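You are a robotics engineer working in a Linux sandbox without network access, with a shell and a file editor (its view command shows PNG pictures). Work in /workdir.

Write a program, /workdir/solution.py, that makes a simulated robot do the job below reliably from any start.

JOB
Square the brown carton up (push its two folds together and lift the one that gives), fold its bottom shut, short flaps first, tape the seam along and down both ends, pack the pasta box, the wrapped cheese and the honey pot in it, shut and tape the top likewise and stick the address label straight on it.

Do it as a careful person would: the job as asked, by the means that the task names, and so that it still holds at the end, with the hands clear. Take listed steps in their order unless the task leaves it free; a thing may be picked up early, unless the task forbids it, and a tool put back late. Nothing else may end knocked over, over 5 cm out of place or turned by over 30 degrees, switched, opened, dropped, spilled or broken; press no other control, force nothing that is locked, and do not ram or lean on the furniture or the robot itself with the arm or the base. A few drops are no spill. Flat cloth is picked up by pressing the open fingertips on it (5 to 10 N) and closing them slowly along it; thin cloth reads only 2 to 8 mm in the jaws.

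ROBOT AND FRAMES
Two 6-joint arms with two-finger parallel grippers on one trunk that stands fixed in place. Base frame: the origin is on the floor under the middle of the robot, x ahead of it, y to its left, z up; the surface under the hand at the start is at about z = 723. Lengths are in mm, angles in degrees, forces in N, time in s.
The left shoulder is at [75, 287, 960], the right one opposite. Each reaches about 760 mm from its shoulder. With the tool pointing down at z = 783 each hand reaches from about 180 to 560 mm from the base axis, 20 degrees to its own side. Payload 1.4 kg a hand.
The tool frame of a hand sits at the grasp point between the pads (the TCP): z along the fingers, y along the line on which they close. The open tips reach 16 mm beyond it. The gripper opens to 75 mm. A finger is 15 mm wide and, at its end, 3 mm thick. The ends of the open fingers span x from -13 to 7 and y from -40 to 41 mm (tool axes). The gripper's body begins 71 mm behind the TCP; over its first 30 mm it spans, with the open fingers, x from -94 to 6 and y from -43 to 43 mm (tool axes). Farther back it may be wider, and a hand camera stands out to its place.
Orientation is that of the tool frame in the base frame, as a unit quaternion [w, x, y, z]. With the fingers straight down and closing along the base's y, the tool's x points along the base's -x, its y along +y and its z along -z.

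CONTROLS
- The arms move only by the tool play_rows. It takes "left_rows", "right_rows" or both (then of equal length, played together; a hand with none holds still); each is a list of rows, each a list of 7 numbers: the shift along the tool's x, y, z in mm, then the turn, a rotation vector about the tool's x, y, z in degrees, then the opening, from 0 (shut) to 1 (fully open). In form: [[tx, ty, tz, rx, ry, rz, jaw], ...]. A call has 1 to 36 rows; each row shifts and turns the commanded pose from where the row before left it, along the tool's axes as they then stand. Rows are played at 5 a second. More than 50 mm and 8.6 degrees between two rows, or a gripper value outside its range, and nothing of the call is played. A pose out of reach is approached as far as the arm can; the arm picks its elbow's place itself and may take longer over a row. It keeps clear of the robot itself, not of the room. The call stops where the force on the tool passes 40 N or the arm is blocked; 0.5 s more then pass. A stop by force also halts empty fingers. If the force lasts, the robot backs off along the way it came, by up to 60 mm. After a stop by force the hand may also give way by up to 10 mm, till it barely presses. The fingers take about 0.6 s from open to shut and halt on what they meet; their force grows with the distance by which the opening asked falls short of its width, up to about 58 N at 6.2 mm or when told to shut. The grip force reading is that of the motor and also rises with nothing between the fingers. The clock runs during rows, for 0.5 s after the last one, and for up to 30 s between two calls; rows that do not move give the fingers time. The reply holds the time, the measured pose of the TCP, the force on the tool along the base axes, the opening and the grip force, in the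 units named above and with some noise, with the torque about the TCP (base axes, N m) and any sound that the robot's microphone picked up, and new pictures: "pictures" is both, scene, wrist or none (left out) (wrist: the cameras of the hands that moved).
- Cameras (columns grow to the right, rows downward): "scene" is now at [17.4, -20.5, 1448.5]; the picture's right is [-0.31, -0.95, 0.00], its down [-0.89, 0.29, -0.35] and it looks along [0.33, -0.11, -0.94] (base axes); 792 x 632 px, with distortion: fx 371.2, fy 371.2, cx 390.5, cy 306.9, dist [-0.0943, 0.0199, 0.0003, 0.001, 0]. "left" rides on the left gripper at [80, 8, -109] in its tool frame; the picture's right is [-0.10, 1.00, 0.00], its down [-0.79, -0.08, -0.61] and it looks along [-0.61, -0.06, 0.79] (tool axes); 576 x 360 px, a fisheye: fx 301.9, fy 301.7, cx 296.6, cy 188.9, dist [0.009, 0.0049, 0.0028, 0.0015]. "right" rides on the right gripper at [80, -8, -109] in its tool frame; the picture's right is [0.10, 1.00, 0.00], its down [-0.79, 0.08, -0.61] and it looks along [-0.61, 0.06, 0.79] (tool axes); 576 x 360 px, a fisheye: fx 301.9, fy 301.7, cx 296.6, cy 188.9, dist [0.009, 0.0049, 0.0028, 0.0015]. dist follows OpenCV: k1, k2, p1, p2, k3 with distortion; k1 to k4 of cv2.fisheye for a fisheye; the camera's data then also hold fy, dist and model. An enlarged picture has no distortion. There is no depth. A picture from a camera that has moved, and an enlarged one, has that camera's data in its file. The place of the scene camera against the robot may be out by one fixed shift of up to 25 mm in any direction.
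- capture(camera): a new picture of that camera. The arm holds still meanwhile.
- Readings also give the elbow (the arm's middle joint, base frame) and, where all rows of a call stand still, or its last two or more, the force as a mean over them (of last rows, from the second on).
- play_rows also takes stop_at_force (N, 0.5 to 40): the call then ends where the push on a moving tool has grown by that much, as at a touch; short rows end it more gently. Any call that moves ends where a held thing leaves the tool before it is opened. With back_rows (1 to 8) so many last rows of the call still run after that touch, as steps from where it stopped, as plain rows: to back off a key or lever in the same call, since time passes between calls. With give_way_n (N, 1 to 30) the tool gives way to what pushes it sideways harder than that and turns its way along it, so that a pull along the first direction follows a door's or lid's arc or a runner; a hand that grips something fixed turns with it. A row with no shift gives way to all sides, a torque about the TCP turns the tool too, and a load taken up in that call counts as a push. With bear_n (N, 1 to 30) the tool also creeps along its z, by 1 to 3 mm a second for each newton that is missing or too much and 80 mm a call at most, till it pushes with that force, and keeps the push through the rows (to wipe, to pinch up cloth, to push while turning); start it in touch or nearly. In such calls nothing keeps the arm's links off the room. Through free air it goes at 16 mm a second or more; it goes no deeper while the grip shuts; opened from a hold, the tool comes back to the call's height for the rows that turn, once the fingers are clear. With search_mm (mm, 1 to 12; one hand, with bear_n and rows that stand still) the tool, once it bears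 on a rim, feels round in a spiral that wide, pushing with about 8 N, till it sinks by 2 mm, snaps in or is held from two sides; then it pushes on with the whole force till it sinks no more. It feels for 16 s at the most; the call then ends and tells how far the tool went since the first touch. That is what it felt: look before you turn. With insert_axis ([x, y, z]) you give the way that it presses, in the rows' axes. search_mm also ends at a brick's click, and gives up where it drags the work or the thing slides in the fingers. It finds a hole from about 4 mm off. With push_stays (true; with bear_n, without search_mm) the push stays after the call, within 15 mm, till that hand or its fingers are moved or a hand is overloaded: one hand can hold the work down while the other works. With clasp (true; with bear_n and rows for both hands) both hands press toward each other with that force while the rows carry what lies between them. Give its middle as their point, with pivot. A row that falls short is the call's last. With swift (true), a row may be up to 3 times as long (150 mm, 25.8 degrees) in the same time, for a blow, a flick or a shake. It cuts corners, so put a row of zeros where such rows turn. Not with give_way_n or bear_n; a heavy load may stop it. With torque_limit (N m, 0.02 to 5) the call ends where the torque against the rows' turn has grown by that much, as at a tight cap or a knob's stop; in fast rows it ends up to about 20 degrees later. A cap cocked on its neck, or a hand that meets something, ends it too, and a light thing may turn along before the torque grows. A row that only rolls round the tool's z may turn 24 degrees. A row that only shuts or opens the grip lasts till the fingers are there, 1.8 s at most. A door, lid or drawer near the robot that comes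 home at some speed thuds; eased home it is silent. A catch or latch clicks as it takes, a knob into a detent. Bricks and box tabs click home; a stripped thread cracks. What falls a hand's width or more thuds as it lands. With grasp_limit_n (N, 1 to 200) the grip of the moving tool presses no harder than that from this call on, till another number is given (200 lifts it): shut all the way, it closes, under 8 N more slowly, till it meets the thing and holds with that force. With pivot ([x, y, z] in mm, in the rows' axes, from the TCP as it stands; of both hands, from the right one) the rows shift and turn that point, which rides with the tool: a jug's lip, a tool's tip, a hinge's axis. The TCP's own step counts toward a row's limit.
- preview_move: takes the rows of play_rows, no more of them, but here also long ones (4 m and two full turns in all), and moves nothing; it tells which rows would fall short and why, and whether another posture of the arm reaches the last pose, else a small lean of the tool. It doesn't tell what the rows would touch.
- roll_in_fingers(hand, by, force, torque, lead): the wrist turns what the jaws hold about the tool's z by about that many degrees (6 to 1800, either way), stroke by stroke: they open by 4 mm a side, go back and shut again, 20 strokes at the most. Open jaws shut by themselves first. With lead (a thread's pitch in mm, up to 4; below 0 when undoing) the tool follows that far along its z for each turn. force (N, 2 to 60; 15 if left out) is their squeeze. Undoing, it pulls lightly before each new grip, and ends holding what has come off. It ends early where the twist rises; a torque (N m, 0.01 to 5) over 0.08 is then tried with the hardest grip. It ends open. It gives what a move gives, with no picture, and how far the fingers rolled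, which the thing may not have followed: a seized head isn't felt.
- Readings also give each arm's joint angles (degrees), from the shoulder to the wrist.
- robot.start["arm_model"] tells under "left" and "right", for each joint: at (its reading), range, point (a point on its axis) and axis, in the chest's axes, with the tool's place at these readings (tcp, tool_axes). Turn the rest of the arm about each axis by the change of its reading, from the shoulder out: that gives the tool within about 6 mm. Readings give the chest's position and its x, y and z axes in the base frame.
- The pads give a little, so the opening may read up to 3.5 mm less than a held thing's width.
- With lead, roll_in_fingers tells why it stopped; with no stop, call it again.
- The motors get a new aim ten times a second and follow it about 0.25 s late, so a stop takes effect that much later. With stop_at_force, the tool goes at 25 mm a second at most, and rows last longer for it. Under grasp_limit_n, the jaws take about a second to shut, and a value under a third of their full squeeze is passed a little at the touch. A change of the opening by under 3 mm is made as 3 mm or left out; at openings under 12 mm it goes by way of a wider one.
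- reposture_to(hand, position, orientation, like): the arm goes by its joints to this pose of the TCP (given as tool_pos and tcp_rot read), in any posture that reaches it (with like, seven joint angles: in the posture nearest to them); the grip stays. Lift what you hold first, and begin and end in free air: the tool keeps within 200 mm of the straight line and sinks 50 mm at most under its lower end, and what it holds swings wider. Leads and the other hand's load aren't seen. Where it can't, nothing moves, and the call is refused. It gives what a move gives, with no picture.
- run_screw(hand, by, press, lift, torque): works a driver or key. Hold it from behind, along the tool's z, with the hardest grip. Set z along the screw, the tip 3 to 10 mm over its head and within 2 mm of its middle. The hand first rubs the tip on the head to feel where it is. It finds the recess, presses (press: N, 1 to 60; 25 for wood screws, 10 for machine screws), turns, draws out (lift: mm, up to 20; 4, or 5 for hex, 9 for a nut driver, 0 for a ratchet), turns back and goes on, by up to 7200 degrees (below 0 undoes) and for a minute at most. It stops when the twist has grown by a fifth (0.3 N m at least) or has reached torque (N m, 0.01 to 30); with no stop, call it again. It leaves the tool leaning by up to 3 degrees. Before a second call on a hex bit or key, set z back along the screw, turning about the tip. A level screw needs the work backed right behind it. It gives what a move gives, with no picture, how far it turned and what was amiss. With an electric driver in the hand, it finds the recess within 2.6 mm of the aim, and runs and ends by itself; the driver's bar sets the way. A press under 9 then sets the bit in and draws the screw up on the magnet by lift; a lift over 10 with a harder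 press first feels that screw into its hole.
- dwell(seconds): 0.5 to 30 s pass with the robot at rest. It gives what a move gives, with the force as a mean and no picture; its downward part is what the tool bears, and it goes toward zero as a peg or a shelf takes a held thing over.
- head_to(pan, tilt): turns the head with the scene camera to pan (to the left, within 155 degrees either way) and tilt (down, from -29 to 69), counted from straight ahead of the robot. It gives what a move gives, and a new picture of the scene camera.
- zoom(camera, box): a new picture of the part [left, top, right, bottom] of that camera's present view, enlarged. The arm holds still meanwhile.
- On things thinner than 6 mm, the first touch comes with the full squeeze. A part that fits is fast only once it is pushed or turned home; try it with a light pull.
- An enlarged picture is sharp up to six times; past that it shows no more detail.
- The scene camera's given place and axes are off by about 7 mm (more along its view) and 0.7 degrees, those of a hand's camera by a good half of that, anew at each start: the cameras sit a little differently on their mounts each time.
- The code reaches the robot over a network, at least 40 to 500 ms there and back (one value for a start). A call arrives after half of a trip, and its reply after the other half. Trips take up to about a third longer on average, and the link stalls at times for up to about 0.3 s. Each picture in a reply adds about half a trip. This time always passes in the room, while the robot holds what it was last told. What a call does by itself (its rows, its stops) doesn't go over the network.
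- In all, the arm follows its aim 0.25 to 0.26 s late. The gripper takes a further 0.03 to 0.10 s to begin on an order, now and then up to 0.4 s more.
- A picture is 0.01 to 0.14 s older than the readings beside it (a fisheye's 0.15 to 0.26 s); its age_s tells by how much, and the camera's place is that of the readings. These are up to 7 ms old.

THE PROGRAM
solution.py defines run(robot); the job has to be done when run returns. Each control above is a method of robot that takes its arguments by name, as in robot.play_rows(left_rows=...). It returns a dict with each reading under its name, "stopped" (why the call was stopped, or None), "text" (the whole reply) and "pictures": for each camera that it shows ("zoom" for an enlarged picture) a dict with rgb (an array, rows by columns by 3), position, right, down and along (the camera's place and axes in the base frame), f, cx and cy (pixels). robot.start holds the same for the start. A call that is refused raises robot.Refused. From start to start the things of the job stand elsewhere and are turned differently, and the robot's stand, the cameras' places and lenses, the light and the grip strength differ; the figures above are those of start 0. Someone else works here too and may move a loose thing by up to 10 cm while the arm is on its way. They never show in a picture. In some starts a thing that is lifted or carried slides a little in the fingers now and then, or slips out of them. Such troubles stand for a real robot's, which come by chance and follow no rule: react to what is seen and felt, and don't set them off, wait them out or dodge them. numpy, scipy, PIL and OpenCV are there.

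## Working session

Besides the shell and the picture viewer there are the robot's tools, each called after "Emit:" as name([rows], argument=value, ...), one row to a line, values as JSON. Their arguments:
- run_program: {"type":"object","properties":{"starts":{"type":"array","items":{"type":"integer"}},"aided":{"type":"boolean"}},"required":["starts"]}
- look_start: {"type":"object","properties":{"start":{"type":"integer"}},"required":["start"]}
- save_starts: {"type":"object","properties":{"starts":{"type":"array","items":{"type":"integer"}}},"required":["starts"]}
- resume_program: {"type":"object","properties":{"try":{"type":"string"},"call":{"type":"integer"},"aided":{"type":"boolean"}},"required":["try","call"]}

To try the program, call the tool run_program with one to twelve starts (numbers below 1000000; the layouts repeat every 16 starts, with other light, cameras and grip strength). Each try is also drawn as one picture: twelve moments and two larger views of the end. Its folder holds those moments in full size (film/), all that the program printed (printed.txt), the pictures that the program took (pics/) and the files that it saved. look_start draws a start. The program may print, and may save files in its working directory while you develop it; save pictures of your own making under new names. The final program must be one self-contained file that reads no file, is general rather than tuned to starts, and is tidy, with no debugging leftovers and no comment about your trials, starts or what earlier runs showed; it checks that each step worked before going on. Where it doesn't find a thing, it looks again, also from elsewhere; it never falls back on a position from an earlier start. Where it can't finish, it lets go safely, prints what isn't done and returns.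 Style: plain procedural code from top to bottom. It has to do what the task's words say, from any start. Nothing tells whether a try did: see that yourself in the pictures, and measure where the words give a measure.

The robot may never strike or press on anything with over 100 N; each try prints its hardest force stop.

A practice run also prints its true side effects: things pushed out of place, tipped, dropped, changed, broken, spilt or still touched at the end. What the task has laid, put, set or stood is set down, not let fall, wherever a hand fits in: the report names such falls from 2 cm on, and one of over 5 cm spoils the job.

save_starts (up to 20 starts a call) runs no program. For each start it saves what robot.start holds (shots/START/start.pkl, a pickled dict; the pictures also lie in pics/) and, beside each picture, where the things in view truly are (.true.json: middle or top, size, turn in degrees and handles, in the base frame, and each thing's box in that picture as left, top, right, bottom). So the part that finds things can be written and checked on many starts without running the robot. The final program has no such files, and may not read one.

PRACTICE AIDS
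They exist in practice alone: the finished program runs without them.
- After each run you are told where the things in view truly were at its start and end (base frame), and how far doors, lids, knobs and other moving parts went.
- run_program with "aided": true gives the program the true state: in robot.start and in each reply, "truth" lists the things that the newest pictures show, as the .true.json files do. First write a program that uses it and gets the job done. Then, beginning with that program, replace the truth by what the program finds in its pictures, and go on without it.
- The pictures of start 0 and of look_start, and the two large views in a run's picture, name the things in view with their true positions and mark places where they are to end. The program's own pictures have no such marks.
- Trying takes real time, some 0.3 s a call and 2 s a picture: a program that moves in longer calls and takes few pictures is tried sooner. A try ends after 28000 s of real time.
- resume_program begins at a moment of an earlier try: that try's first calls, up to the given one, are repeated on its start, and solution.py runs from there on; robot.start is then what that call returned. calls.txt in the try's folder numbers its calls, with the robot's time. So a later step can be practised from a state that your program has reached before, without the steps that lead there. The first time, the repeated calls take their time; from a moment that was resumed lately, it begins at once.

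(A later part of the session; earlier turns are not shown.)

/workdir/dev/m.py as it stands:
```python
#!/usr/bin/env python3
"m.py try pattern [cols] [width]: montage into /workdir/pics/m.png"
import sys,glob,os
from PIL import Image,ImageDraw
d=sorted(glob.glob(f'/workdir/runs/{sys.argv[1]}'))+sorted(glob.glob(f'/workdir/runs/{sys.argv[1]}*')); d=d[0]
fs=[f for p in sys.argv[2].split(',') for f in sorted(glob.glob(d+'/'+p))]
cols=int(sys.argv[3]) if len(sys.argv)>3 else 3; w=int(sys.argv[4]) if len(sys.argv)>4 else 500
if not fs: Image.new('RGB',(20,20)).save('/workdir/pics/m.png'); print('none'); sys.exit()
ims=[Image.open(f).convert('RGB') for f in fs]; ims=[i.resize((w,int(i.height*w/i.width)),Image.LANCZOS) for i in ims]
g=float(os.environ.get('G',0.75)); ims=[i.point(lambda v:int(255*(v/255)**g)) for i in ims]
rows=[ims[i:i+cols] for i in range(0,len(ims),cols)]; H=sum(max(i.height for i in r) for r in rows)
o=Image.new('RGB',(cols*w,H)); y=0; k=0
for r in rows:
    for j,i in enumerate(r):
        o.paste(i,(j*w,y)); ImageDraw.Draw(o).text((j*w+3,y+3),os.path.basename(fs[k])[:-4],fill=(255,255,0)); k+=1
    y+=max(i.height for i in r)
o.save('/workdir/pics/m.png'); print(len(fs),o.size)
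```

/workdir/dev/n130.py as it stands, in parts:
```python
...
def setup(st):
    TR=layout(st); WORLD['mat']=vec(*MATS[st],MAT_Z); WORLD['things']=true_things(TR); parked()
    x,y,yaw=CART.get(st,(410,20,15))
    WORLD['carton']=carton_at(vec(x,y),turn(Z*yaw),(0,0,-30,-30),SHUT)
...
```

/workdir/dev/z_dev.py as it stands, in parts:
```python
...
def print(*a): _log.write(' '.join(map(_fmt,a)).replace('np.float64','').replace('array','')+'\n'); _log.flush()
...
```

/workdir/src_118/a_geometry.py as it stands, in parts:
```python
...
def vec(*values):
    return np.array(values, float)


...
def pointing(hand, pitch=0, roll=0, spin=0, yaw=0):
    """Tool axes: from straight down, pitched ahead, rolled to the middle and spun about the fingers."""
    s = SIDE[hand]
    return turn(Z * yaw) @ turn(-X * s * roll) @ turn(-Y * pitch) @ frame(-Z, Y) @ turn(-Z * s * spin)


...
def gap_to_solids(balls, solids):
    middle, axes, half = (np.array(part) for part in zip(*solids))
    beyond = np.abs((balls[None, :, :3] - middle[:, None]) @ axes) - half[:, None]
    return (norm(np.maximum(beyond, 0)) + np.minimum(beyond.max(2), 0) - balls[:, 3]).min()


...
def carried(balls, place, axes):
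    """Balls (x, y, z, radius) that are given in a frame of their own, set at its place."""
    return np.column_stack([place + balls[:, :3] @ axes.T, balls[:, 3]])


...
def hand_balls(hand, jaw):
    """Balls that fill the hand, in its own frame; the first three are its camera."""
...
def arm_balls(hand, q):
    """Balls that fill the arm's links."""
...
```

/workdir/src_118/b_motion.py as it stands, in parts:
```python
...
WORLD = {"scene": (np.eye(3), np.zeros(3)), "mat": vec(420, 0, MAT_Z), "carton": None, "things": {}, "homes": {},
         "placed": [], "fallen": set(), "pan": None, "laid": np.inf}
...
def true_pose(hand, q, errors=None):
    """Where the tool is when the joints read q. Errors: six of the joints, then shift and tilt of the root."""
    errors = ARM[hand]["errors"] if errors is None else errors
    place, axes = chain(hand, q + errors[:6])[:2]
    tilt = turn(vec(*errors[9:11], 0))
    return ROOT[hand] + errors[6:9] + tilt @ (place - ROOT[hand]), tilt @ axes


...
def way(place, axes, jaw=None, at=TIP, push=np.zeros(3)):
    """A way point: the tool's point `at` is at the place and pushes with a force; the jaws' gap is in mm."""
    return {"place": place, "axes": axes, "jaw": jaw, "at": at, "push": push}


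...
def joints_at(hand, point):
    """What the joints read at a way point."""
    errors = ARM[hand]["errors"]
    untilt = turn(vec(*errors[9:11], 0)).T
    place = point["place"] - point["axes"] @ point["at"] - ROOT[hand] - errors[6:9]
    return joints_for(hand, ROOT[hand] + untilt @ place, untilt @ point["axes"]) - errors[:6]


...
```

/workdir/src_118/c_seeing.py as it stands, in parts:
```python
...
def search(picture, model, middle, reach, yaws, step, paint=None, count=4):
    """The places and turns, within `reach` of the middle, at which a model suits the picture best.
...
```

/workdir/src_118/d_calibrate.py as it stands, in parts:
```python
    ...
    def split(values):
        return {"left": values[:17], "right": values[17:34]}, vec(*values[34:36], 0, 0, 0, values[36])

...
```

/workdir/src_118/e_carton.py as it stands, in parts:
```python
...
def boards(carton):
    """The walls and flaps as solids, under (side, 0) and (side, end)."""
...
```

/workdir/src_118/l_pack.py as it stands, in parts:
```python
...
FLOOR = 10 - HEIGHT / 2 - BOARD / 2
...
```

```bash
cd /workdir && python3 dev/mk.py last=pack && sed -n 1,200p src/y_run.py
```

```text
# ---------------------------------------------------------------- the job

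STEPS = (("measuring the arms", calibrate), ("finding the things", survey), ("squaring the carton up", square_up),
         ("standing it up", stand_up), ("folding its bottom shut", fold_bottom), ("taping its bottom", tape_seam),
         ("turning it over", turn_over), ("packing it", pack), ("folding its top shut", fold_top), ("taping its top", tape_seam),
         ("sticking the label on", stick_label))


def back_off(hand):
    """Ends a hand's push, lets go of a flap, and takes the hand up."""
    arm = ARM[hand]
    if arm["load"] and arm["load"]["weight"] and read_gap(hand) < 12:
        WORLD["fallen"].add(arm["load"]["name"])
        arm["load"] = None
    jaw = 0 if arm["load"] else read_gap(hand) + 15 * (read_gap(hand) > 0.8)
    arm["trim"], here = np.zeros(6), way_at(hand, read_joints(hand), jaw)
    play({hand: [here]}, rest=0.8)
    if here["place"][2] < 960:
        lifts = [drawn_back(here, back, up) for up in (100, 60, 25) for back in (15, 50)]
        move({hand: [choose(lifts, lambda point: ease(hand, [point]), 1)[0]]}, mm=12)


def let_go():
    """Frees both hands after some trouble, and sets down what they hold."""
    for action, hand in itertools.product((back_off, put_back, park), ("right", "left")):
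        if action is not put_back or ARM[hand]["load"] and ARM[hand]["load"]["weight"]:
            try:
                action(hand)
            except Trouble as trouble:
                print(f"Trouble while letting go: {trouble}.")


def look_again():
    """Finds the carton after some trouble, whatever has become of it."""
    carton = WORLD["carton"]
    if carton and is_lying(carton) and max(*carton["upper"], *carton["lower"]) < 45:
        hold = hold_at(base_of(carton), yaw_of(carton))
        look_at_carton(shear=8, flaps=3, or_else=[lying_tube(hold, angle) for angle in range(4, 110, 12)], anyhow=True)
    elif carton and is_shut(carton) and not is_lying(carton):
        tops = [{**carton, "upper": upper} for upper in ((SHUT, AJAR) if WORLD["laid"] < np.inf else (AJAR, SHUT))]
        look_at_carton(tops[0], flaps=0, or_else=tops[1:], anyhow=True)
    elif carton:
        look_at_carton(shear=8, flaps=0 if is_shut(carton) else 20, anyhow=True)


def carry_out(what, step):
    """Does a step of the job, and takes it up again after trouble; tells whether it got done."""
    for attempt in range(5):
        try:
            if attempt:
                look_again()
            step()
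            return True
        except Trouble as trouble:
            #D troubled(step, trouble)
            print(f"Trouble while {what}: {trouble}.")
            let_go()
    return False


def begin(robot):
    LINK.update(robot=robot, reading=robot.start)
    for hand in SIDE:
        ARM[hand].update(errors=USUAL_ERRORS, trim=np.zeros(6), load=None, aim={"jaw": JAW_SPAN, "at": TIP})
        take_over(hand)


def run(robot):
    begin(robot)
    for number, (what, step) in enumerate(STEPS):
        if not carry_out(what, step):
            print("Not done: " + ", ".join(what for what, _ in STEPS[number:]) + ".")
            return
    print("The carton is packed, taped and labelled.")
```

Emit:
run_program(starts=[144,128,160,32], aided=true)

```text
start 144: the program ran to its end; ended at 997 s after 457 calls; force stops 0; side effects: none; picture: runs/121_start144/film.png
truly, at the start (base frame, mm): brown carton middle [355.0, -35.0, 725.0], turned -90.0 degrees; pasta box middle [340.0, 210.0, 750.0], turned -87.0 degrees; brown carton inside top [310.0, -35.0, 806.0], turned -90.0 degrees; wrapped cheese middle [230.0, 200.0, 740.0], turned -147.0 degrees; honey pot middle [317.0, -559.0, 751.0], turned -86.0 degrees; address label middle [480.0, 200.0, 795.0], turned -90.0 degrees; brown carton left bottom flap middle [268.0, 5.0, 731.0], turned to 0.0 degrees (shut 90.0, open 0.0); brown carton left wall middle [355.0, 5.0, 731.0], turned to 2.0 degrees (shut 90.0, open 0.0); brown carton back bottom flap middle [264.0, -195.0, 734.0], turned to 0.0 degrees (shut 90.0, open 0.0); brown carton back wall middle [355.0, -195.0, 734.0], turned to 178.0 degrees (shut 90.0, open 0.0); label feeder middle [506.0, 200.0, 757.0], turned -90.0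 degrees; brown carton front bottom flap middle [264.0, -35.0, 725.0], turned to 0.0 degrees (shut 90.0, open 0.0); brown carton left top flap middle [442.0, 5.0, 731.0], turned to 0.0 degrees (shut 90.0, open 0.0); brown carton back top flap middle [446.0, -195.0, 734.0], turned to 0.0 degrees (shut 90.0, open 0.0); brown carton front top flap middle [446.0, -35.0, 725.0], turned to 0.0 degrees (shut 90.0, open 0.0); red tape gun middle [358.0, -420.0, 749.0], turned 0.0 degrees
truly, at the end (base frame, mm): brown carton middle [387.0, 58.0, 775.0], turned 10.0 degrees; pasta box middle [433.0, -72.0, 759.0], turned 10.0 degrees; brown carton inside top [402.0, -22.0, 731.0], turned 10.0 degrees; wrapped cheese middle [397.0, -4.0, 750.0], turned -170.0 degrees; honey pot middle [480.0, 11.0, 762.0], turned -75.0 degrees; address label middle [480.0, 200.0, 795.0], turned -90.0 degrees; red tape gun middle [359.0, -420.0, 749.0], turned 0.0 degrees; carton leaflet middle [649.0, -426.0, 853.0], turned -90.0 degrees; brown carton back top flap middle [421.0, -122.0, 862.0], turned to -27.9 degrees (shut 90.0, open 0.0); label feeder middle [506.0, 200.0, 757.0], turned -90.0 degrees
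truly, parts that move: brown carton left bottom flap turns from 90 (shut) to 0 (open) degrees: 0 at the start, 0 to 161.9 on the way, 90 at the end; brown carton left wall turns from 90 (shut) to 0 (open) degrees: 2 at the start, 2 to 135 on the way, 89.5 at the end; brown carton back bottom flap turns from 90 (shut) to 0 (open) degrees: 0 at the start, -3.9 to 90.9 on the way, 90.3 at the end; brown carton back wall turns from 90 (shut) to 0 (open) degrees: 178 at the start, 45 to 178 on the way, 90.5 at the end; brown carton front bottom flap turns from 90 (shut) to 0 (open) degrees: 0 at the start, 0 to 90.9 on the way, 90.3 at the end; brown carton left top flap turns from 90 (shut) to 0 (open) degrees: 0 at the start, 0 to 1.3 on the way, 1.2 at the end; brown carton back top flap turns from 90 (shut) to 0 (open) degrees: 0 at the start, -50.7 to 6 on the way, -27.9 at the end; brown carton front top flap turns from 90 (shut) to 0 (open) degrees: 0 at the start, -53.7 to 5.4 on the way, -29.9 at the end

start 128: the program ran to its end; ended at 975 s after 464 calls; force stops 0; side effects: none; picture: runs/121_start128/film.png
truly, at the start (base frame, mm): brown carton middle [355.0, -35.0, 725.0], turned -90.0 degrees; pasta box middle [340.0, 210.0, 750.0], turned -87.0 degrees; brown carton inside top [310.0, -35.0, 806.0], turned -90.0 degrees; wrapped cheese middle [230.0, 200.0, 740.0], turned -147.0 degrees; honey pot middle [317.0, -559.0, 751.0], turned -86.0 degrees; address label middle [480.0, 200.0, 795.0], turned -90.0 degrees; brown carton back bottom flap middle [264.0, -195.0, 734.0], turned to 0.0 degrees (shut 90.0, open 0.0); brown carton back wall middle [355.0, -195.0, 734.0], turned to 178.0 degrees (shut 90.0, open 0.0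); brown carton front bottom flap middle [264.0, -35.0, 725.0], turned to 0.0 degrees (shut 90.0, open 0.0); brown carton left bottom flap middle [268.0, 5.0, 731.0], turned to 0.0 degrees (shut 90.0, open 0.0); brown carton left wall middle [355.0, 5.0, 731.0], turned to 2.0 degrees (shut 90.0, open 0.0); brown carton back top flap middle [446.0, -195.0, 734.0], turned to 0.0 degrees (shut 90.0, open 0.0); brown carton front top flap middle [446.0, -35.0, 725.0], turned to 0.0 degrees (shut 90.0, open 0.0); brown carton left top flap middle [442.0, 5.0, 731.0], turned to 0.0 degrees (shut 90.0, open 0.0); red tape gun middle [358.0, -420.0, 749.0], turned 0.0 degrees; label feeder middle [506.0, 200.0, 757.0], turned -90.0 degrees
truly, at the end (base frame, mm): brown carton middle [386.0, 52.0, 775.0], turned 12.0 degrees; pasta box middle [430.0, -78.0, 759.0], turned 12.0 degrees; brown carton inside top [403.0, -28.0, 731.0], turned 12.0 degrees; wrapped cheese middle [399.0, -14.0, 750.0], turned -169.0 degrees; honey pot middle [477.0, 10.0, 762.0], turned -73.0 degrees; address label middle [480.0, 200.0, 795.0], turned -90.0 degrees; red tape gun middle [360.0, -423.0, 749.0], turned 0.0 degrees; carton leaflet middle [649.0, -425.0, 853.0], turned -90.0 degrees; brown carton back top flap middle [420.0, -126.0, 863.0], turned to -26.1 degrees (shut 90.0, open 0.0)
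truly, parts that move: brown carton back bottom flap turns from 90 (shut) to 0 (open) degrees: 0 at the start, -5 to 90.9 on the way, 90.3 at the end; brown carton back wall turns from 90 (shut) to 0 (open) degrees: 178 at the start, 45 to 178 on the way, 89.2 at the end; brown carton front bottom flap turns from 90 (shut) to 0 (open) degrees: 0 at the start, 0 to 90.9 on the way, 90.3 at the end; brown carton left bottom flap turns from 90 (shut) to 0 (open) degrees: 0 at the start, 0 to 162.7 on the way, 90 at the end; brown carton left wall turns from 90 (shut) to 0 (open) degrees: 2 at the start, 2 to 135 on the way, 90.8 at the end; brown carton back top flap turns from 90 (shut) to 0 (open) degrees: 0 at the start, -48.1 to 6.5 on the way, -26.1 at the end; brown carton front top flap turns from 90 (shut) to 0 (open) degrees: 0 at the start, -49.1 to 4.6 on the way, -26.9 at the end; brown carton left top flap turns from 90 (shut) to 0 (open) degrees: 0 at the start, 0 to 1.3 on the way, 1.3 at the end

start 160: the program ran to its end; ended at 982 s after 461 calls; force stops 0; side effects: none; picture: runs/121_start160/film.png
truly, at the start (base frame, mm): pasta box middle [340.0, 210.0, 750.0], turned -87.0 degrees; brown carton inside top [310.0, -35.0, 806.0], turned -90.0 degrees; wrapped cheese middle [230.0, 200.0, 740.0], turned -147.0 degrees; honey pot middle [317.0, -559.0, 751.0], turned -86.0 degrees; address label middle [480.0, 200.0, 795.0], turned -90.0 degrees; brown carton left wall middle [355.0, 5.0, 731.0], turned to 2.0 degrees (shut 90.0, open 0.0); brown carton left bottom flap middle [268.0, 5.0, 731.0], turned to 0.0 degrees (shut 90.0, open 0.0); brown carton back bottom flap middle [264.0, -195.0, 734.0], turned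 to 0.0 degrees (shut 90.0, open 0.0); brown carton back wall middle [355.0, -195.0, 734.0], turned to 178.0 degrees (shut 90.0, open 0.0); brown carton front bottom flap middle [264.0, -35.0, 725.0], turned to 0.0 degrees (shut 90.0, open 0.0); brown carton left top flap middle [442.0, 5.0, 731.0], turned to 0.0 degrees (shut 90.0, open 0.0); label feeder middle [506.0, 200.0, 757.0], turned -90.0 degrees; brown carton back top flap middle [446.0, -195.0, 734.0], turned to 0.0 degrees (shut 90.0, open 0.0); brown carton front top flap middle [446.0, -35.0, 725.0], turned to 0.0 degrees (shut 90.0, open 0.0); red tape gun middle [358.0, -420.0, 749.0], turned 0.0 degrees
truly, at the end (base frame, mm): brown carton middle [392.0, 51.0, 775.0], turned 10.0 degrees; pasta box middle [436.0, -79.0, 759.0], turned 10.0 degrees; brown carton inside top [407.0, -30.0, 731.0], turned 10.0 degrees; wrapped cheese middle [403.0, -14.0, 750.0], turned -169.0 degrees; honey pot middle [483.0, 7.0, 762.0], turned -76.0 degrees; address label middle [480.0, 200.0, 795.0], turned -90.0 degrees; red tape gun middle [360.0, -420.0, 749.0], turned 0.0 degrees; carton leaflet middle [650.0, -426.0, 853.0], turned -90.0 degrees; brown carton back top flap middle [422.0, -129.0, 862.0], turned to -27.6 degrees (shut 90.0, open 0.0); label feeder middle [506.0, 200.0, 757.0], turned -90.0 degrees
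truly, parts that move: brown carton left wall turns from 90 (shut) to 0 (open) degrees: 2 at the start, 2 to 135 on the way, 91.1 at the end; brown carton left bottom flap turns from 90 (shut) to 0 (open) degrees: 0 at the start, 0 to 163.1 on the way, 90 at the end; brown carton back bottom flap turns from 90 (shut) to 0 (open) degrees: 0 at the start, -5.2 to 90.8 on the way, 90.3 at the end; brown carton back wall turns from 90 (shut) to 0 (open) degrees: 178 at the start, 45 to 178 on the way, 88.9 at the end; brown carton front bottom flap turns from 90 (shut) to 0 (open) degrees: 0 at the start, 0 to 90.8 on the way, 90.3 at the end; brown carton left top flap turns from 90 (shut) to 0 (open) degrees: 0 at the start, 0 to 1.2 on the way, 1.2 at the end; brown carton back top flap turns from 90 (shut) to 0 (open) degrees: 0 at the start, -50.6 to 5.6 on the way, -27.6 at the end; brown carton front top flap turns from 90 (shut) to 0 (open) degrees: 0 at the start, -50.7 to 4.9 on the way, -27.9 at the end

start 32: the program ran to its end; ended at 960 s after 463 calls; force stops 0; side effects: none; picture: runs/121_start32/film.png
truly, at the start (base frame, mm): brown carton middle [355.0, -35.0, 725.0], turned -90.0 degrees; pasta box middle [340.0, 210.0, 750.0], turned -87.0 degrees; brown carton inside top [310.0, -35.0, 806.0], turned -90.0 degrees; wrapped cheese middle [230.0, 200.0, 740.0], turned -147.0 degrees; honey pot middle [317.0, -559.0, 751.0], turned -86.0 degrees; address label middle [480.0, 200.0, 795.0], turned -90.0 degrees; brown carton back wall middle [355.0, -195.0, 734.0], turned to 178.0 degrees (shut 90.0, open 0.0); brown carton back bottom flap middle [264.0, -195.0, 734.0], turned to 0.0 degrees (shut 90.0, open 0.0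); brown carton front bottom flap middle [264.0, -35.0, 725.0], turned to 0.0 degrees (shut 90.0, open 0.0); brown carton left bottom flap middle [268.0, 5.0, 731.0], turned to 0.0 degrees (shut 90.0, open 0.0); brown carton left wall middle [355.0, 5.0, 731.0], turned to 2.0 degrees (shut 90.0, open 0.0); brown carton back top flap middle [446.0, -195.0, 734.0], turned to 0.0 degrees (shut 90.0, open 0.0); brown carton front top flap middle [446.0, -35.0, 725.0], turned to 0.0 degrees (shut 90.0, open 0.0); brown carton left top flap middle [442.0, 5.0, 731.0], turned to 0.0 degrees (shut 90.0, open 0.0); label feeder middle [506.0, 200.0, 757.0], turned -90.0 degrees; red tape gun middle [358.0, -420.0, 749.0], turned 0.0 degrees
truly, at the end (base frame, mm): brown carton middle [396.0, 54.0, 775.0], turned 10.0 degrees; pasta box middle [441.0, -76.0, 760.0], turned 10.0 degrees; brown carton inside top [410.0, -27.0, 731.0], turned 10.0 degrees; wrapped cheese middle [408.0, -13.0, 750.0], turned -171.0 degrees; honey pot middle [489.0, 9.0, 790.0], turned -73.0 degrees; address label middle [480.0, 200.0, 795.0], turned -90.0 degrees; red tape gun middle [364.0, -421.0, 749.0], turned 0.0 degrees; carton leaflet middle [649.0, -425.0, 853.0], turned -90.0 degrees; brown carton back top flap middle [425.0, -128.0, 862.0], turned to -29.2 degrees (shut 90.0, open 0.0); label feeder middle [506.0, 200.0, 757.0], turned -90.0 degrees
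truly, parts that move: brown carton back wall turns from 90 (shut) to 0 (open) degrees: 178 at the start, 45 to 178 on the way, 88.8 at the end; brown carton back bottom flap turns from 90 (shut) to 0 (open) degrees: 0 at the start, -5.4 to 90.7 on the way, 90.3 at the end; brown carton front bottom flap turns from 90 (shut) to 0 (open) degrees: 0 at the start, 0 to 90.7 on the way, 90.3 at the end; brown carton left bottom flap turns from 90 (shut) to 0 (open) degrees: 0 at the start, -0.9 to 162 on the way, 90 at the end; brown carton left wall turns from 90 (shut) to 0 (open) degrees: 2 at the start, 2 to 135 on the way, 91.2 at the end; brown carton back top flap turns from 90 (shut) to 0 (open) degrees: 0 at the start, -53.2 to 8.5 on the way, -29.2 at the end; brown carton front top flap turns from 90 (shut) to 0 (open) degrees: 0 at the start, -49.2 to 4.8 on the way, -26.9 at the end; brown carton left top flap turns from 90 (shut) to 0 (open) degrees: 0 at the start, 0 to 1.3 on the way, 1.2 at the end
```

```bash
cd /workdir && awk '/grasp pasta/{on=1} on' runs/121_start32/log.txt | cut -c1-230; ls runs/121_start32 | tail -20
```

```text
  grasp pasta box -87.2 12 0 6.6
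  saw pasta b 0 [341. 208.] -87 err [ 1. -2.] 0 0.80 0.25 86
     shift [-2.8 -0.9  0. ]
  saw pasta b 0 [341. 209.] -87 err [ 1. -1.] 0 0.79 0.21 86
     shift [-3.3  0.5  0. ]
  down [2. 1. 1.]
  grip #353 51.3 [ 0. -1. -1.] 11.5 | [407. -25. 776.] yaw 11 wall 91 B 96 96 90 90 T 1 -1 -27 -29
  held lifted #356 in hand [ 6. -1. 21.] model [ 5.  0. 21.] tilt 0 [ 1. -1. -2.] 51.3 ('true', ([-20., 242.,  52.]), 82, 0)
  track 0.71 150 [-0.2 -0.1  0. ] 0.0 | [411. -26. 776.] 11 [407. -25. 776.] yaw 11
  held aloft #361 in hand [ 6.  3. 22.] model [ 5.  0. 21.] tilt 26 [ 2. -4.  2.] 51.3 ('true', ([ 25., -25., 186.]), 2, 26)
  held over #368 in hand [ 9.  4. 24.] model [ 5.  0. 21.] tilt 10 [-1.  3. -3.] 51.3 ('true', ([ 25., -24.,  56.]), 0, 10)
  held near #371 in hand [10.  3. 24.] model [ 5.  0. 21.] tilt 11 [1. 2. 4.] 51.3 ('true', ([ 25., -26.,   4.]), 0, 11)
  low #375 [-1.  1.  1.] [ 3. -2.  8.] 51.3 ('true', ([ 25., -26., -10.]), 0, 11) | [407. -25. 776.] yaw 11 wall 91 B 96 90 90 90 T 1 -1 -27 -29
  carton #379 [412. -26. 776.] yaw 11 sh 1 [ -2.  -1. -26. -33.] 0.74 0.74 c1.00 | [407. -25. 776.] yaw 11 wall 91 B 96 90 90 90 T 1 -1 -27 -29
  inside pasta box [ 22.6 -30.1 -43. ] -0.3 0.65 0.54 112 ('true', ([ 24., -30., -16.]), 0, 3)
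  pushed #385 [ 3. -7.  3.] ('true', ([ 23., -55., -16.]), 0, 3) | [408. -27. 776.] yaw 10 wall 91 B 95 90 90 90 T 1 -1 -27 -29
  saw wrapped 1 [234. 199.] 33 err [ 4. -1.] -0 0.53 0.75 82
  grasp wrapped cheese 33.0 -15 0 6.7
  saw wrapped 0 [229. 197.] 33 err [-1. -3.] -0 0.74 0.57 82
     shift [-5.  -2.1  0. ]
  saw wrapped 0 [230. 197.] 33 err [-0. -3.] 0 0.70 0.43 82
     shift [-4.6 -1.9  0. ]
  down [-0.  1.  1.]
  grip #401 50.0 [-0.  1.  0.] 6.5 | [408. -27. 776.] yaw 10 wall 91 B 95 90 90 90 T 1 -1 -27 -29
  held lifted #404 in hand [-1.  1. 14.] model [-3.  0. 13.] tilt 1 [ 1. -1. -1.] 50.0 ('true', ([-134.,  252.,   42.]), 23, 1)
  track 0.72 159 [ 1.8 -2.4  0. ] -1.0 | [414. -29. 776.] 10 [408. -27. 776.] yaw 10
  held aloft #408 in hand [ 0.  2. 16.] model [-3.  0. 13.] tilt 21 [ 3. -1. -2.] 50.0 ('true', ([ -5.,  25., 174.]), 4, 21)
  held over #412 in hand [ 1.  2. 18.] model [-3.  0. 13.] tilt 8 [ 0. -1. -1.] 50.0 ('true', ([-4., 19., 50.]), 0, 8)
  held near #415 in hand [ 2.  2. 17.] model [-3.  0. 13.] tilt 8 [ 1. -1.  2.] 50.0 ('true', ([-4., 19., -6.]), 0, 8)
  TEXT 416 the left forearm leant on something, up to 8 N
  TEXT 417 the left forearm leant on something, up to 11 N
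  low #418 [ 9. -6.  3.] [-1.  2.  4.] 50.0 ('true', ([  3.,  13., -18.]), 0, 8) | [408. -28. 776.] yaw 10 wall 91 B 90 90 90 90 T 1 -4 -27 -29
  TEXT 419 the left forearm leant on something, up to 9 N
  carton #422 [413. -29. 776.] yaw 10 sh 1 [ -2.  -1. -26. -30.] 0.76 0.76 c1.00 | [408. -28. 776.] yaw 10 wall 91 B 90 90 90 90 T 1 -1 -27 -29
  inside wrapped cheese [  3.4  13.3 -43. ] -0.8 0.59 0.63 82 ('true', ([  4.,  14., -26.]), -1, 0)
  saw honey p 1 [ 322. -561.] 0 err [ 5. -2.] 0 0.73 0.42 67
  grasp honey pot 0 46 0 31.9
  saw honey p 0 [ 319. -563.] 0 err [ 2. -4.] 0 0.69 0.08 72
     shift [-2.7 -1.6  0. ]
  saw honey p 0 [ 319. -562.] 0 err [ 2. -3.] 0 0.67 -0.06 71
     shift [-3.5 -0.4  0. ]
  down [-2.  1. -1.]
  grip #437 51.3 [ 0. -0. -0.] 12.6 | [408. -28. 776.] yaw 10 wall 91 B 90 90 90 90 T 1 -1 -27 -29
  held lifted #440 in hand [15.  1.  7.] model [11.  0. 10.] tilt 0 [ 1. -1. -3.] 51.3 ('true', ([-182., -512.,   54.]), 83, 0)
  track 0.72 139 [-0.  -0.1  0. ] -0.0 | [413. -29. 776.] 10 [408. -28. 776.] yaw 10
  held aloft #445 in hand [17.  2.  7.] model [11.  0. 10.] tilt 13 [-6. -4. -1.] 51.3 ('true', ([ 48.,  12., 180.]), -86, 13)
  held over #449 in hand [20.  4.  5.] model [11.  0. 10.] tilt 1 [-0.  1.  0.] 51.3 ('true', ([81., 25., 56.]), -86, 1)
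  held near #452 in hand [19.  5. -1.] model [11.  0. 10.] tilt 23 [11. -1. 13.] 51.3 ('true', ([86., 22., 16.]), -82, 23)
  low #455 [16.  0. 14.] [-10.  -6.  13.] 50.3 ('true', ([85., 22., 14.]), -83, 25) | [408. -27. 776.] yaw 10 wall 91 B 90 90 90 90 T 1 -1 -27 -29
  carton #459 [414. -29. 776.] yaw 10 sh 1 [ -1.  -1. -26. -32.] 0.75 0.75 c1.00 | [408. -27. 776.] yaw 10 wall 91 B 90 90 90 90 T 1 -1 -27 -29
  inside honey pot [108.   16.5 -43. ] -10.0 0.39 0.48 60 ('true', ([85., 22., 14.]), -83, 25)
MARK pack 462 t 957 03:41
s371_near.jpg
s379_carton.jpg
s381_in.jpg
s391_wrappedcheese.jpg
s397_wrappedcheese.jpg
s404_lifted.jpg
s408_aloft.jpg
s412_over.jpg
s415_near.jpg
s422_carton.jpg
s424_in.jpg
s428_honeypot.jpg
s433_honeypot.jpg
s440_lifted.jpg
s445_aloft.jpg
s449_over.jpg
s452_near.jpg
s459_carton.jpg
s461_in.jpg
solution.py
```

```bash
cd /workdir && for s in 144 128 160; do echo == $s; awk '/grasp wrapped/{on=1} on' runs/121_start$s/log.txt | grep "grasp\|held\|grip\|low\|inside" | cut -c1-200; done
```

```text
== 144
  grasp wrapped cheese 33.1 -15 0 5.0
  grip #389 49.9 [-1. -0.  0.] 6.0 | [402. -22. 776.] yaw 10 wall 90 B 95 90 90 90 T 1 -1 -30 -28
  held lifted #392 in hand [-5.  2. 13.] model [-4.  0. 13.] tilt 0 [ 1. -1. -2.] 49.9 ('true', ([-127.,  248.,   42.]), 23, 0)
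  held aloft #396 in hand [-2.  2. 14.] model [-4.  0. 13.] tilt 20 [3. 1. 1.] 49.9 ('true', ([ -4.,  26., 180.]), 5, 20)
  held over #403 in hand [-3.  3. 16.] model [-4.  0. 13.] tilt 8 [-0.  0. -0.] 49.9 ('true', ([-5., 22., 50.]), 0, 8)
  held near #406 in hand [-3.  2. 14.] model [-4.  0. 13.] tilt 9 [ 1. -1.  6.] 49.9 ('true', ([-4., 20.,  0.]), 0, 9)
  low #409 [ 2. -1.  5.] [0. 2. 2.] 49.9 ('true', ([ -4.,  20., -14.]), 0, 9) | [402. -22. 776.] yaw 10 wall 90 B 93 90 90 90 T 1 -1 -30 -28
  inside wrapped cheese [ -3.  19. -43.] -0.6 0.61 0.81 82 ('true', ([ -2.,  19., -26.]), 0, 0)
  grasp honey pot 0 46 0 30.8
  grip #431 51.5 [ 0. -1.  1.] 16.0 | [402. -22. 776.] yaw 10 wall 90 B 90 90 90 90 T 1 -1 -30 -28
  held lifted #434 in hand [12.  1. 13.] model [12.  0. 11.] tilt 0 [ 1. -3. -0.] 51.5 ('true', ([-181., -517.,   54.]), 84, 0)
  held aloft #439 in hand [11. -1. 12.] model [12.  0. 11.] tilt 14 [-7. -5. -2.] 51.5 ('true', ([ 52.,   8., 180.]), -85, 14)
  held over #443 in hand [13.  2. 11.] model [12.  0. 11.] tilt 0 [ 0. -0.  0.] 51.5 ('true', ([87., 22., 58.]), -86, 0)
  held near #446 in hand [14.  2. 11.] model [12.  0. 11.] tilt 2 [-4. -4. -3.] 51.5 ('true', ([82., 19., -2.]), -85, 2)
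  low #449 [-3. -4. -1.] [-3. -1.  3.] 51.5 ('true', ([ 83.,  19., -14.]), -85, 1) | [402. -22. 776.] yaw 10 wall 90 B 90 90 90 90 T 1 -1 -30 -28
  inside honey pot [ 82.1  19.1 -43. ] -10.3 0.60 0.90 67 ('true', ([ 82.,  19., -14.]), -85, 0)
== 128
  grasp wrapped cheese 32.6 -15 0 6.0
  grip #399 50.0 [-1.  0. -2.] 6.4 | [402. -28. 776.] yaw 12 wall 91 B 96 90 90 90 T 1 -2 -27 -26
  held lifted #402 in hand [-0.  5. 13.] model [-3.  0. 11.] tilt 0 [ 3. -1. -5.] 50.0 ('true', ([-118.,  257.,   40.]), 21, 0)
  held aloft #406 in hand [ 3.  6. 13.] model [-3.  0. 11.] tilt 20 [ 2. -1.  4.] 50.0 ('true', ([ -8.,  24., 180.]), 3, 20)
  held over #413 in hand [ 2.  5. 15.] model [-3.  0. 11.] tilt 8 [ 2. -2.  1.] 50.0 ('true', ([-5., 18., 52.]), -1, 8)
  held near #416 in hand [ 3.  5. 14.] model [-3.  0. 11.] tilt 8 [ 2. -2.  4.] 50.0 ('true', ([-6., 18., -2.]), -1, 8)
  low #420 [ 6. -3.  3.] [-8.  6.  4.] 50.0 ('true', ([ -1.,  16., -16.]), 0, 9) | [402. -29. 776.] yaw 12 wall 91 B 91 90 90 90 T 1 -2 -27 -26
  inside wrapped cheese [ -0.2  14.5 -43. ] 0.1 0.60 0.86 82 ('true', ([  0.,  15., -26.]), -1, 0)
  grasp honey pot 0 46 0 31.9
  grip #437 51.6 [-0. -0.  0.] 17.3 | [402. -28. 776.] yaw 12 wall 91 B 90 90 90 90 T 1 -1 -27 -26
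  held lifted #440 in hand [14.  3.  8.] model [11.  0. 11.] tilt 0 [ 1. -1. -1.] 51.6 ('true', ([-189., -505.,   54.]), 82, 0)
  held aloft #445 in hand [20.  4.  6.] model [11.  0. 11.] tilt 14 [-4. -3. -3.] 51.4 ('true', ([ 47.,  12., 176.]), -85, 14)
  held over #449 in hand [21.  7.  5.] model [11.  0. 11.] tilt 1 [ 1. -0.  1.] 51.4 ('true', ([80., 24., 56.]), -85, 1)
  held near #452 in hand [21.  7.  5.] model [11.  0. 11.] tilt 2 [-1. -4. -1.] 51.4 ('true', ([77., 20., -2.]), -85, 2)
  low #456 [ 2. -1.  1.] [-2. -2.  5.] 51.4 ('true', ([ 82.,  23., -14.]), -85, 1) | [402. -28. 776.] yaw 12 wall 91 B 90 90 90 90 T 1 -1 -27 -26
  inside honey pot [ 80.5  22.1 -43. ] -11.3 0.61 0.86 67 ('true', ([ 82.,  23., -14.]), -85, 0)
== 160
  grasp wrapped cheese 33.2 -15 0 5.8
  grip #398 49.9 [-1.  0.  0.] 10.1 | [406. -30. 776.] yaw 10 wall 91 B 96 90 90 90 T 1 -1 -28 -28
  held lifted #401 in hand [-4.  1. 13.] model [-4.  0. 13.] tilt 0 [ 0. -0. -1.] 49.9 ('true', ([-129.,  258.,   42.]), 22, 0)
  held aloft #405 in hand [-2.  1. 15.] model [-4.  0. 13.] tilt 21 [ 0. -2.  3.] 49.9 ('true', ([ -8.,  24., 180.]), 4, 21)
  held over #409 in hand [-2.  1. 16.] model [-4.  0. 13.] tilt 7 [ 1. -1.  0.] 49.9 ('true', ([-5., 19., 52.]), 0, 7)
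  held near #412 in hand [-1.  1. 16.] model [-4.  0. 13.] tilt 7 [-0. -0.  1.] 49.9 ('true', ([-7., 21., -6.]), 0, 7)
  low #415 [ 5. -3.  3.] [-8.  8.  3.] 49.9 ('true', ([ -1.,  17., -17.]), 1, 8) | [406. -30. 776.] yaw 10 wall 91 B 91 90 90 90 T 1 -1 -28 -28
  inside wrapped cheese [  0.4  15.7 -43. ] 1.1 0.55 0.65 82 ('true', ([  0.,  16., -26.]), 1, 0)
  grasp honey pot 0 46 0 31.5
  grip #433 51.5 [1. 1. 0.] 17.1 | [406. -30. 776.] yaw 10 wall 91 B 90 90 90 90 T 1 -1 -28 -28
  held lifted #436 in hand [16. -1.  6.] model [12.  0. 10.] tilt 0 [ 2. -1. -1.] 51.5 ('true', ([-182., -508.,   56.]), 83, 0)
  held aloft #441 in hand [14. -1.  8.] model [12.  0. 10.] tilt 15 [-1.  4.  1.] 51.5 ('true', ([ 56.,  17., 182.]), -85, 15)
  held over #446 in hand [17.  2.  8.] model [12.  0. 10.] tilt 1 [ 0.  0. -1.] 51.5 ('true', ([83., 24., 56.]), -85, 1)
  held near #449 in hand [17.  2.  7.] model [12.  0. 10.] tilt 2 [-2. -3. -1.] 51.5 ('true', ([80., 21., -2.]), -86, 2)
  low #453 [ 0. -0. -0.] [-6. -5.  3.] 51.5 ('true', ([ 83.,  22., -14.]), -86, 0) | [406. -30. 776.] yaw 10 wall 91 B 90 90 90 90 T 1 -1 -28 -28
  inside honey pot [ 83.4  23.1 -43. ] -10.6 0.54 0.81 66 ('true', ([ 83.,  22., -14.]), -86, 0)
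```

```bash
cd /workdir && python3 dev/m.py 121_start32 's415_near.jpg,s424_in.jpg,s452_near.jpg,s461_in.jpg' 2 600; python3 - <<'EOF'
import glob,re,numpy as np
R=[]
for f in sorted(glob.glob('/workdir/runs/1[012]*_start*/log.txt')):
    t=open(f).read()
    c=re.findall(r"inside wrapped cheese \[\s*([-\d.]+)\s+([-\d.]+).*?'true', \(\[\s*([-\d.]+),\s*([-\d.]+),\s*([-\d.]+)",t)
    i=t.rfind('grasp honey pot'); 
    if not c or i<0: continue
    u=t[i:]
    o=re.search(r"held over.*?'true', \(\[\s*([-\d.]+),\s*([-\d.]+)",u); n=re.search(r"held near.*?'true', \(\[\s*([-\d.]+),\s*([-\d.]+),\s*([-\d.]+)\]\), -?\d+, (\d+)",u); l=re.search(r"low #\d+ \[\s*([-\d.]+)\s+([-\d.]+)\s+([-\d.]+)",u)
    p=re.search(r"inside honey pot \[\s*([-\d.]+)\s+([-\d.]+).*?\] [-\d.]+ ([\d.]+) ([-\d.]+).*?'true', \(\[\s*([-\d.]+),\s*([-\d.]+),\s*([-\d.]+)",u)
    if o and n and l and p: R.append([*map(float,c[-1]),*map(float,o.groups()),*map(float,n.groups()),*map(float,l.groups()),*map(float,p.groups())])
R=np.array(R); np.set_printoptions(precision=1,suppress=True,linewidth=200)
names='chS chSy ch chy chz ovx ovy nx ny nz ntilt lagx lagy lagz pS pSy share col px py pz'.split()
print(len(R))
for k,n in enumerate(names): print(n,np.percentile(R[:,k],[0,5,50,95,100]))
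print('margin',np.sort(np.minimum(R[:,5],R[:,7])-26-R[:,2]-50))
EOF
grep -h "leant on" runs/1[01]*/log.txt | cut -c12-80 | sed 's/[0-9]\+ N//' | sort | uniq -c
```

```text
4 (1200, 956)
61
chS [-8.7 -6.6 -2.7  0.4  3.4]
chSy [13.3 18.5 20.3 22.5 22.8]
ch [-8. -5. -2.  1.  4.]
chy [14. 19. 21. 23. 24.]
chz [-26. -26. -26. -24. -24.]
ovx [78. 81. 85. 88. 89.]
ovy [19. 20. 23. 25. 27.]
nx [76. 78. 83. 86. 88.]
ny [17. 19. 21. 24. 24.]
nz [-6. -4.  0.  6. 16.]
ntilt [  0.   1.   1.   2. 179.]
lagx [-3. -2.  0.  3. 16.]
lagy [-4. -3. -1.  1.  1.]
lagz [-3. -3. -1.  2. 14.]
pS [ 74.9  79.5  82.6  86.5 108. ]
pSy [16.2 18.6 21.4 23.3 24.3]
share [0.4 0.4 0.5 0.6 0.7]
col [0.3 0.5 0.8 0.9 0.9]
px [76. 82. 84. 88. 90.]
py [16. 19. 22. 23. 25.]
pz [-14. -14. -14. -14.  14.]
margin [ 1.  1.  2.  3.  3.  4.  4.  5.  5.  5.  6.  6.  6.  6.  6.  6.  6.  7.  7.  7.  8.  8.  8.  8.  8.  8.  8.  8.  8.  8.  8.  8.  8.  9.  9.  9.  9.  9.  9.  9.  9.  9.  9. 10. 10. 10. 10. 10. 10.
 10. 11. 11. 11. 11. 12. 12. 12. 12. 13. 15. 16.]
      1 the left forearm leant on something, up to 
```

View /workdir/pics/m.png

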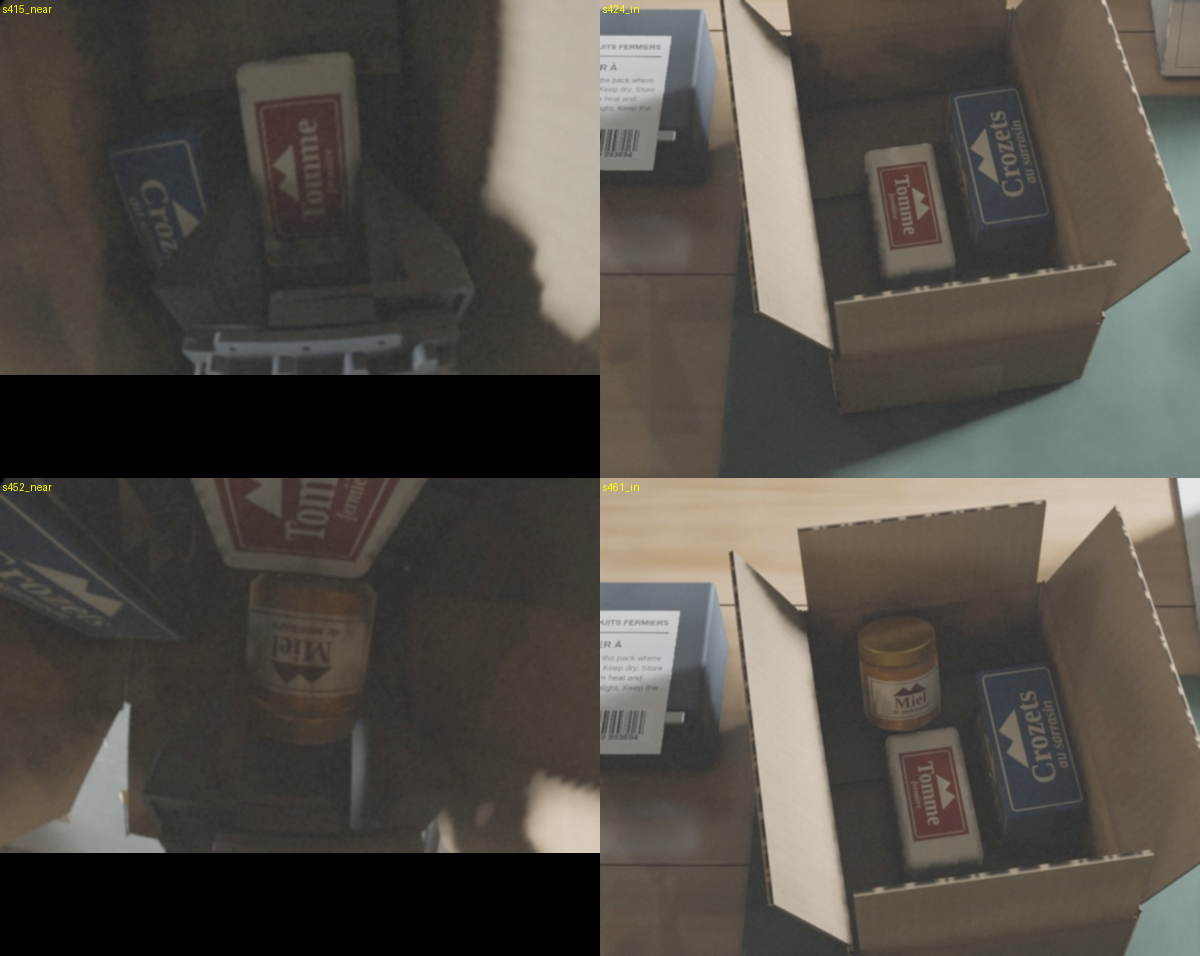

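```bash
cd /workdir && sed -n 159,200p src/a_geometry.py; cat > dev/n133.py <<'EOF'
exec(open('/workdir/dev/n130.py').read())
name='wrapped cheese'
for st in (0,13):
  setup(st); WORLD['things'].pop('pasta box'); WORLD['things'].pop(name); B=boards(WORLD['carton'])
  for hp in (18,10,6,3,0,-2,-7):
    own=pointing('left',hp).T; foot=own@vec(0,0,-33); c=WORLD['carton']
    for along in (-2,-10):
        p=way(c['middle']+c['axes']@vec(along,20,FLOOR),c['axes']@own.T,0,foot); q=joints_at('left',p)
        o=[]
        for tag,balls in (('hand',carried(hand_balls('left',59),*true_pose('left',q))),('arm',arm_balls('left',q))):
            g=sorted((round(gap_to_solids(balls[i:i+1],[s])),k,i) for k,s in B.items() for i in range(len(balls)) if k[1]>=0)
            seen=[]; 
            for x in g:
                if x[1] not in [y[1] for y in seen]: seen.append(x)
            o.append('%s %s'%(tag,seen[:3]))
        print(st,hp,along,*o)
EOF
python3 dev/n133.py
```

```text
def spare(hand, q):
    """About how many degrees are left to the joints' limits, to full stretch and to the robot's own body."""
    place, axes, points, _ = chain(hand, q)
    balls = np.vstack([carried(hand_balls(hand, 40), place, axes), np.column_stack([points[3:5], (45, 36)])])
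    ahead = (points[4] - points[0]) @ unit(points[1] - points[0])
    return min((q - LOWEST).min(), (HIGHEST - q).min(), q[2] - BEND - 12, q[1] + 45, ahead / 4 - 10, gap_to_solids(balls, OWN_BODY) / 2 - 2)


def hand_balls(hand, jaw):
    """Balls that fill the hand, in its own frame; the first three are its camera."""
    s = SIDE[hand]
    balls = [(85, 8 * s, -122, 22), (45, 4 * s, -128, 8), (10, 2 * s, -130, 8), (-44, 0, -135, 31), (-78, 0, -110, 18)]
    balls += [(x, y, -86, 20) for x in (-76, -44, -12) for y in (-25, 25)]
    balls += [(x, y, -77, 8) for x in (-88, -58, -28, 0) for y in (-37, 37)]
    finger = ((-1, 1, 10, 6), (-4, 3, -4, 8), (-4, 6, -22, 10), (-22, 6, -28, 10), (-6, 10, -44, 13),
              (-36, 10, -46, 13), (-6, 13, -62, 14), (-42, 13, -64, 14), (-80, 13, -66, 14))
    return np.array(balls + [(x, k * (jaw / 2 + y), z, r) for x, y, z, r in finger for k in (-1, 1)], float)


def arm_balls(hand, q):
    """Balls that fill the arm's links."""
    _, _, points, axes = chain(hand, q)
    _, shoulder, elbow, knuckle, wrist, _ = points
    fifth = SIDE[hand] * axes[4]
    bulge = elbow + 60 * turn(axes[1] * (q[1] + q[2] - 90)) @ Z
    balls = [(*p, 42) for p in np.linspace(shoulder, elbow, 6)[1:]] + [(*p, 36) for p in np.linspace(bulge, knuckle, 7)]
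    return np.array(balls + [(*knuckle, 45), (*(knuckle + wrist) / 2 + 35 * fifth, 38), (*wrist + 50 * fifth, 38), (*wrist, 36)])


0 18 -2 hand [(-23, (1, 1), 0), (3, (2, 0), 32), (4, (2, 1), 32)] arm [(71, (2, 1), 15), (73, (3, 1), 14), (74, (0, 1), 14)]
0 18 -10 hand [(-17, (1, 1), 0), (4, (2, 0), 32), (4, (2, 1), 32)] arm [(70, (1, 1), 15), (71, (2, 1), 15), (73, (3, 1), 14)]
0 10 -2 hand [(-9, (1, 1), 0), (4, (2, 0), 32), (4, (2, 1), 32)] arm [(49, (0, 1), 14), (71, (2, 1), 15), (72, (3, 1), 14)]
0 10 -10 hand [(-17, (1, 1), 0), (4, (2, 0), 32), (4, (2, 1), 32)] arm [(57, (0, 1), 14), (71, (2, 1), 15), (72, (3, 1), 14)]
0 6 -2 hand [(-1, (1, 1), 0), (4, (2, 0), 32), (4, (2, 1), 32)] arm [(36, (0, 1), 14), (70, (2, 1), 15), (71, (3, 1), 14)]
0 6 -10 hand [(-9, (1, 1), 0), (4, (2, 0), 32), (4, (2, 1), 32)] arm [(44, (0, 1), 14), (70, (2, 1), 15), (70, (3, 1), 14)]
0 3 -2 hand [(4, (2, 0), 32), (4, (2, 1), 32), (5, (1, 1), 0)] arm [(26, (0, 1), 14), (70, (2, 1), 15), (70, (3, 1), 14)]
0 3 -10 hand [(-3, (1, 1), 0), (4, (2, 0), 32), (4, (2, 1), 32)] arm [(34, (0, 1), 14), (69, (3, 1), 14), (70, (2, 1), 15)]
0 0 -2 hand [(4, (2, 0), 32), (4, (2, 1), 32), (11, (1, 1), 0)] arm [(16, (0, 1), 14), (68, (2, 1), 15), (68, (3, 1), 14)]
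0 0 -10 hand [(3, (1, 1), 0), (4, (2, 0), 32), (4, (2, 1), 32)] arm [(24, (0, 1), 14), (68, (2, 1), 15), (68, (3, 1), 14)]
0 -2 -2 hand [(4, (2, 0), 32), (4, (2, 1), 32), (15, (1, 1), 0)] arm [(10, (0, 1), 14), (67, (3, 1), 14), (68, (2, 1), 15)]
0 -2 -10 hand [(4, (2, 0), 32), (4, (2, 1), 32), (7, (1, 1), 0)] arm [(17, (0, 1), 14), (67, (3, 1), 14), (68, (2, 1), 15)]
0 -7 -2 hand [(4, (2, 0), 32), (4, (2, 1), 32), (13, (0, 1), 4)] arm [(-7, (0, 1), 14), (64, (0, 0), 14), (64, (3, 1), 14)]
0 -7 -10 hand [(3, (2, 0), 32), (4, (2, 1), 32), (19, (1, 1), 0)] arm [(0, (0, 1), 14), (63, (3, 1), 14), (65, (2, 1), 15)]
13 18 -2 hand [(-23, (1, 1), 0), (3, (2, 0), 32), (4, (2, 1), 32)] arm [(70, (0, 1), 14), (71, (2, 1), 15), (78, (1, 1), 15)]
13 18 -10 hand [(-17, (1, 1), 0), (4, (2, 0), 32), (4, (2, 1), 32)] arm [(70, (1, 1), 15), (71, (2, 1), 15), (78, (0, 1), 14)]
13 10 -2 hand [(-9, (1, 1), 0), (4, (2, 0), 32), (4, (2, 1), 32)] arm [(45, (0, 1), 14), (71, (2, 1), 15), (77, (3, 1), 14)]
13 10 -10 hand [(-17, (1, 1), 0), (4, (2, 0), 32), (4, (2, 1), 32)] arm [(52, (0, 1), 14), (71, (2, 1), 15), (76, (3, 1), 14)]
13 6 -2 hand [(-1, (1, 1), 0), (4, (2, 0), 32), (4, (2, 1), 32)] arm [(32, (0, 1), 14), (70, (2, 1), 15), (75, (3, 1), 14)]
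13 6 -10 hand [(-9, (1, 1), 0), (4, (2, 0), 32), (4, (2, 1), 32)] arm [(39, (0, 1), 14), (70, (2, 1), 15), (75, (3, 1), 14)]
13 3 -2 hand [(4, (2, 0), 32), (4, (2, 1), 32), (5, (1, 1), 0)] arm [(22, (0, 1), 14), (70, (2, 1), 15), (74, (3, 1), 14)]
13 3 -10 hand [(-3, (1, 1), 0), (4, (2, 0), 32), (4, (2, 1), 32)] arm [(29, (0, 1), 14), (70, (2, 1), 15), (73, (3, 1), 14)]
13 0 -2 hand [(4, (2, 0), 32), (4, (2, 1), 32), (11, (1, 1), 0)] arm [(12, (0, 1), 14), (68, (2, 1), 15), (72, (3, 1), 14)]
13 0 -10 hand [(3, (1, 1), 0), (4, (2, 0), 32), (4, (2, 1), 32)] arm [(19, (0, 1), 14), (68, (2, 1), 15), (72, (3, 1), 14)]
13 -2 -2 hand [(4, (2, 0), 32), (4, (2, 1), 32), (15, (1, 1), 0)] arm [(5, (0, 1), 14), (68, (2, 1), 15), (71, (3, 1), 14)]
13 -2 -10 hand [(4, (2, 0), 32), (4, (2, 1), 32), (7, (1, 1), 0)] arm [(12, (0, 1), 14), (68, (2, 1), 15), (71, (3, 1), 14)]
13 -7 -2 hand [(3, (2, 0), 32), (4, (2, 1), 32), (13, (0, 1), 4)] arm [(-11, (0, 1), 14), (62, (0, 0), 14), (65, (2, 1), 15)]
13 -7 -10 hand [(4, (2, 0), 32), (4, (2, 1), 32), (19, (1, 1), 0)] arm [(-5, (0, 1), 14), (64, (0, 0), 14), (65, (2, 1), 15)]
```

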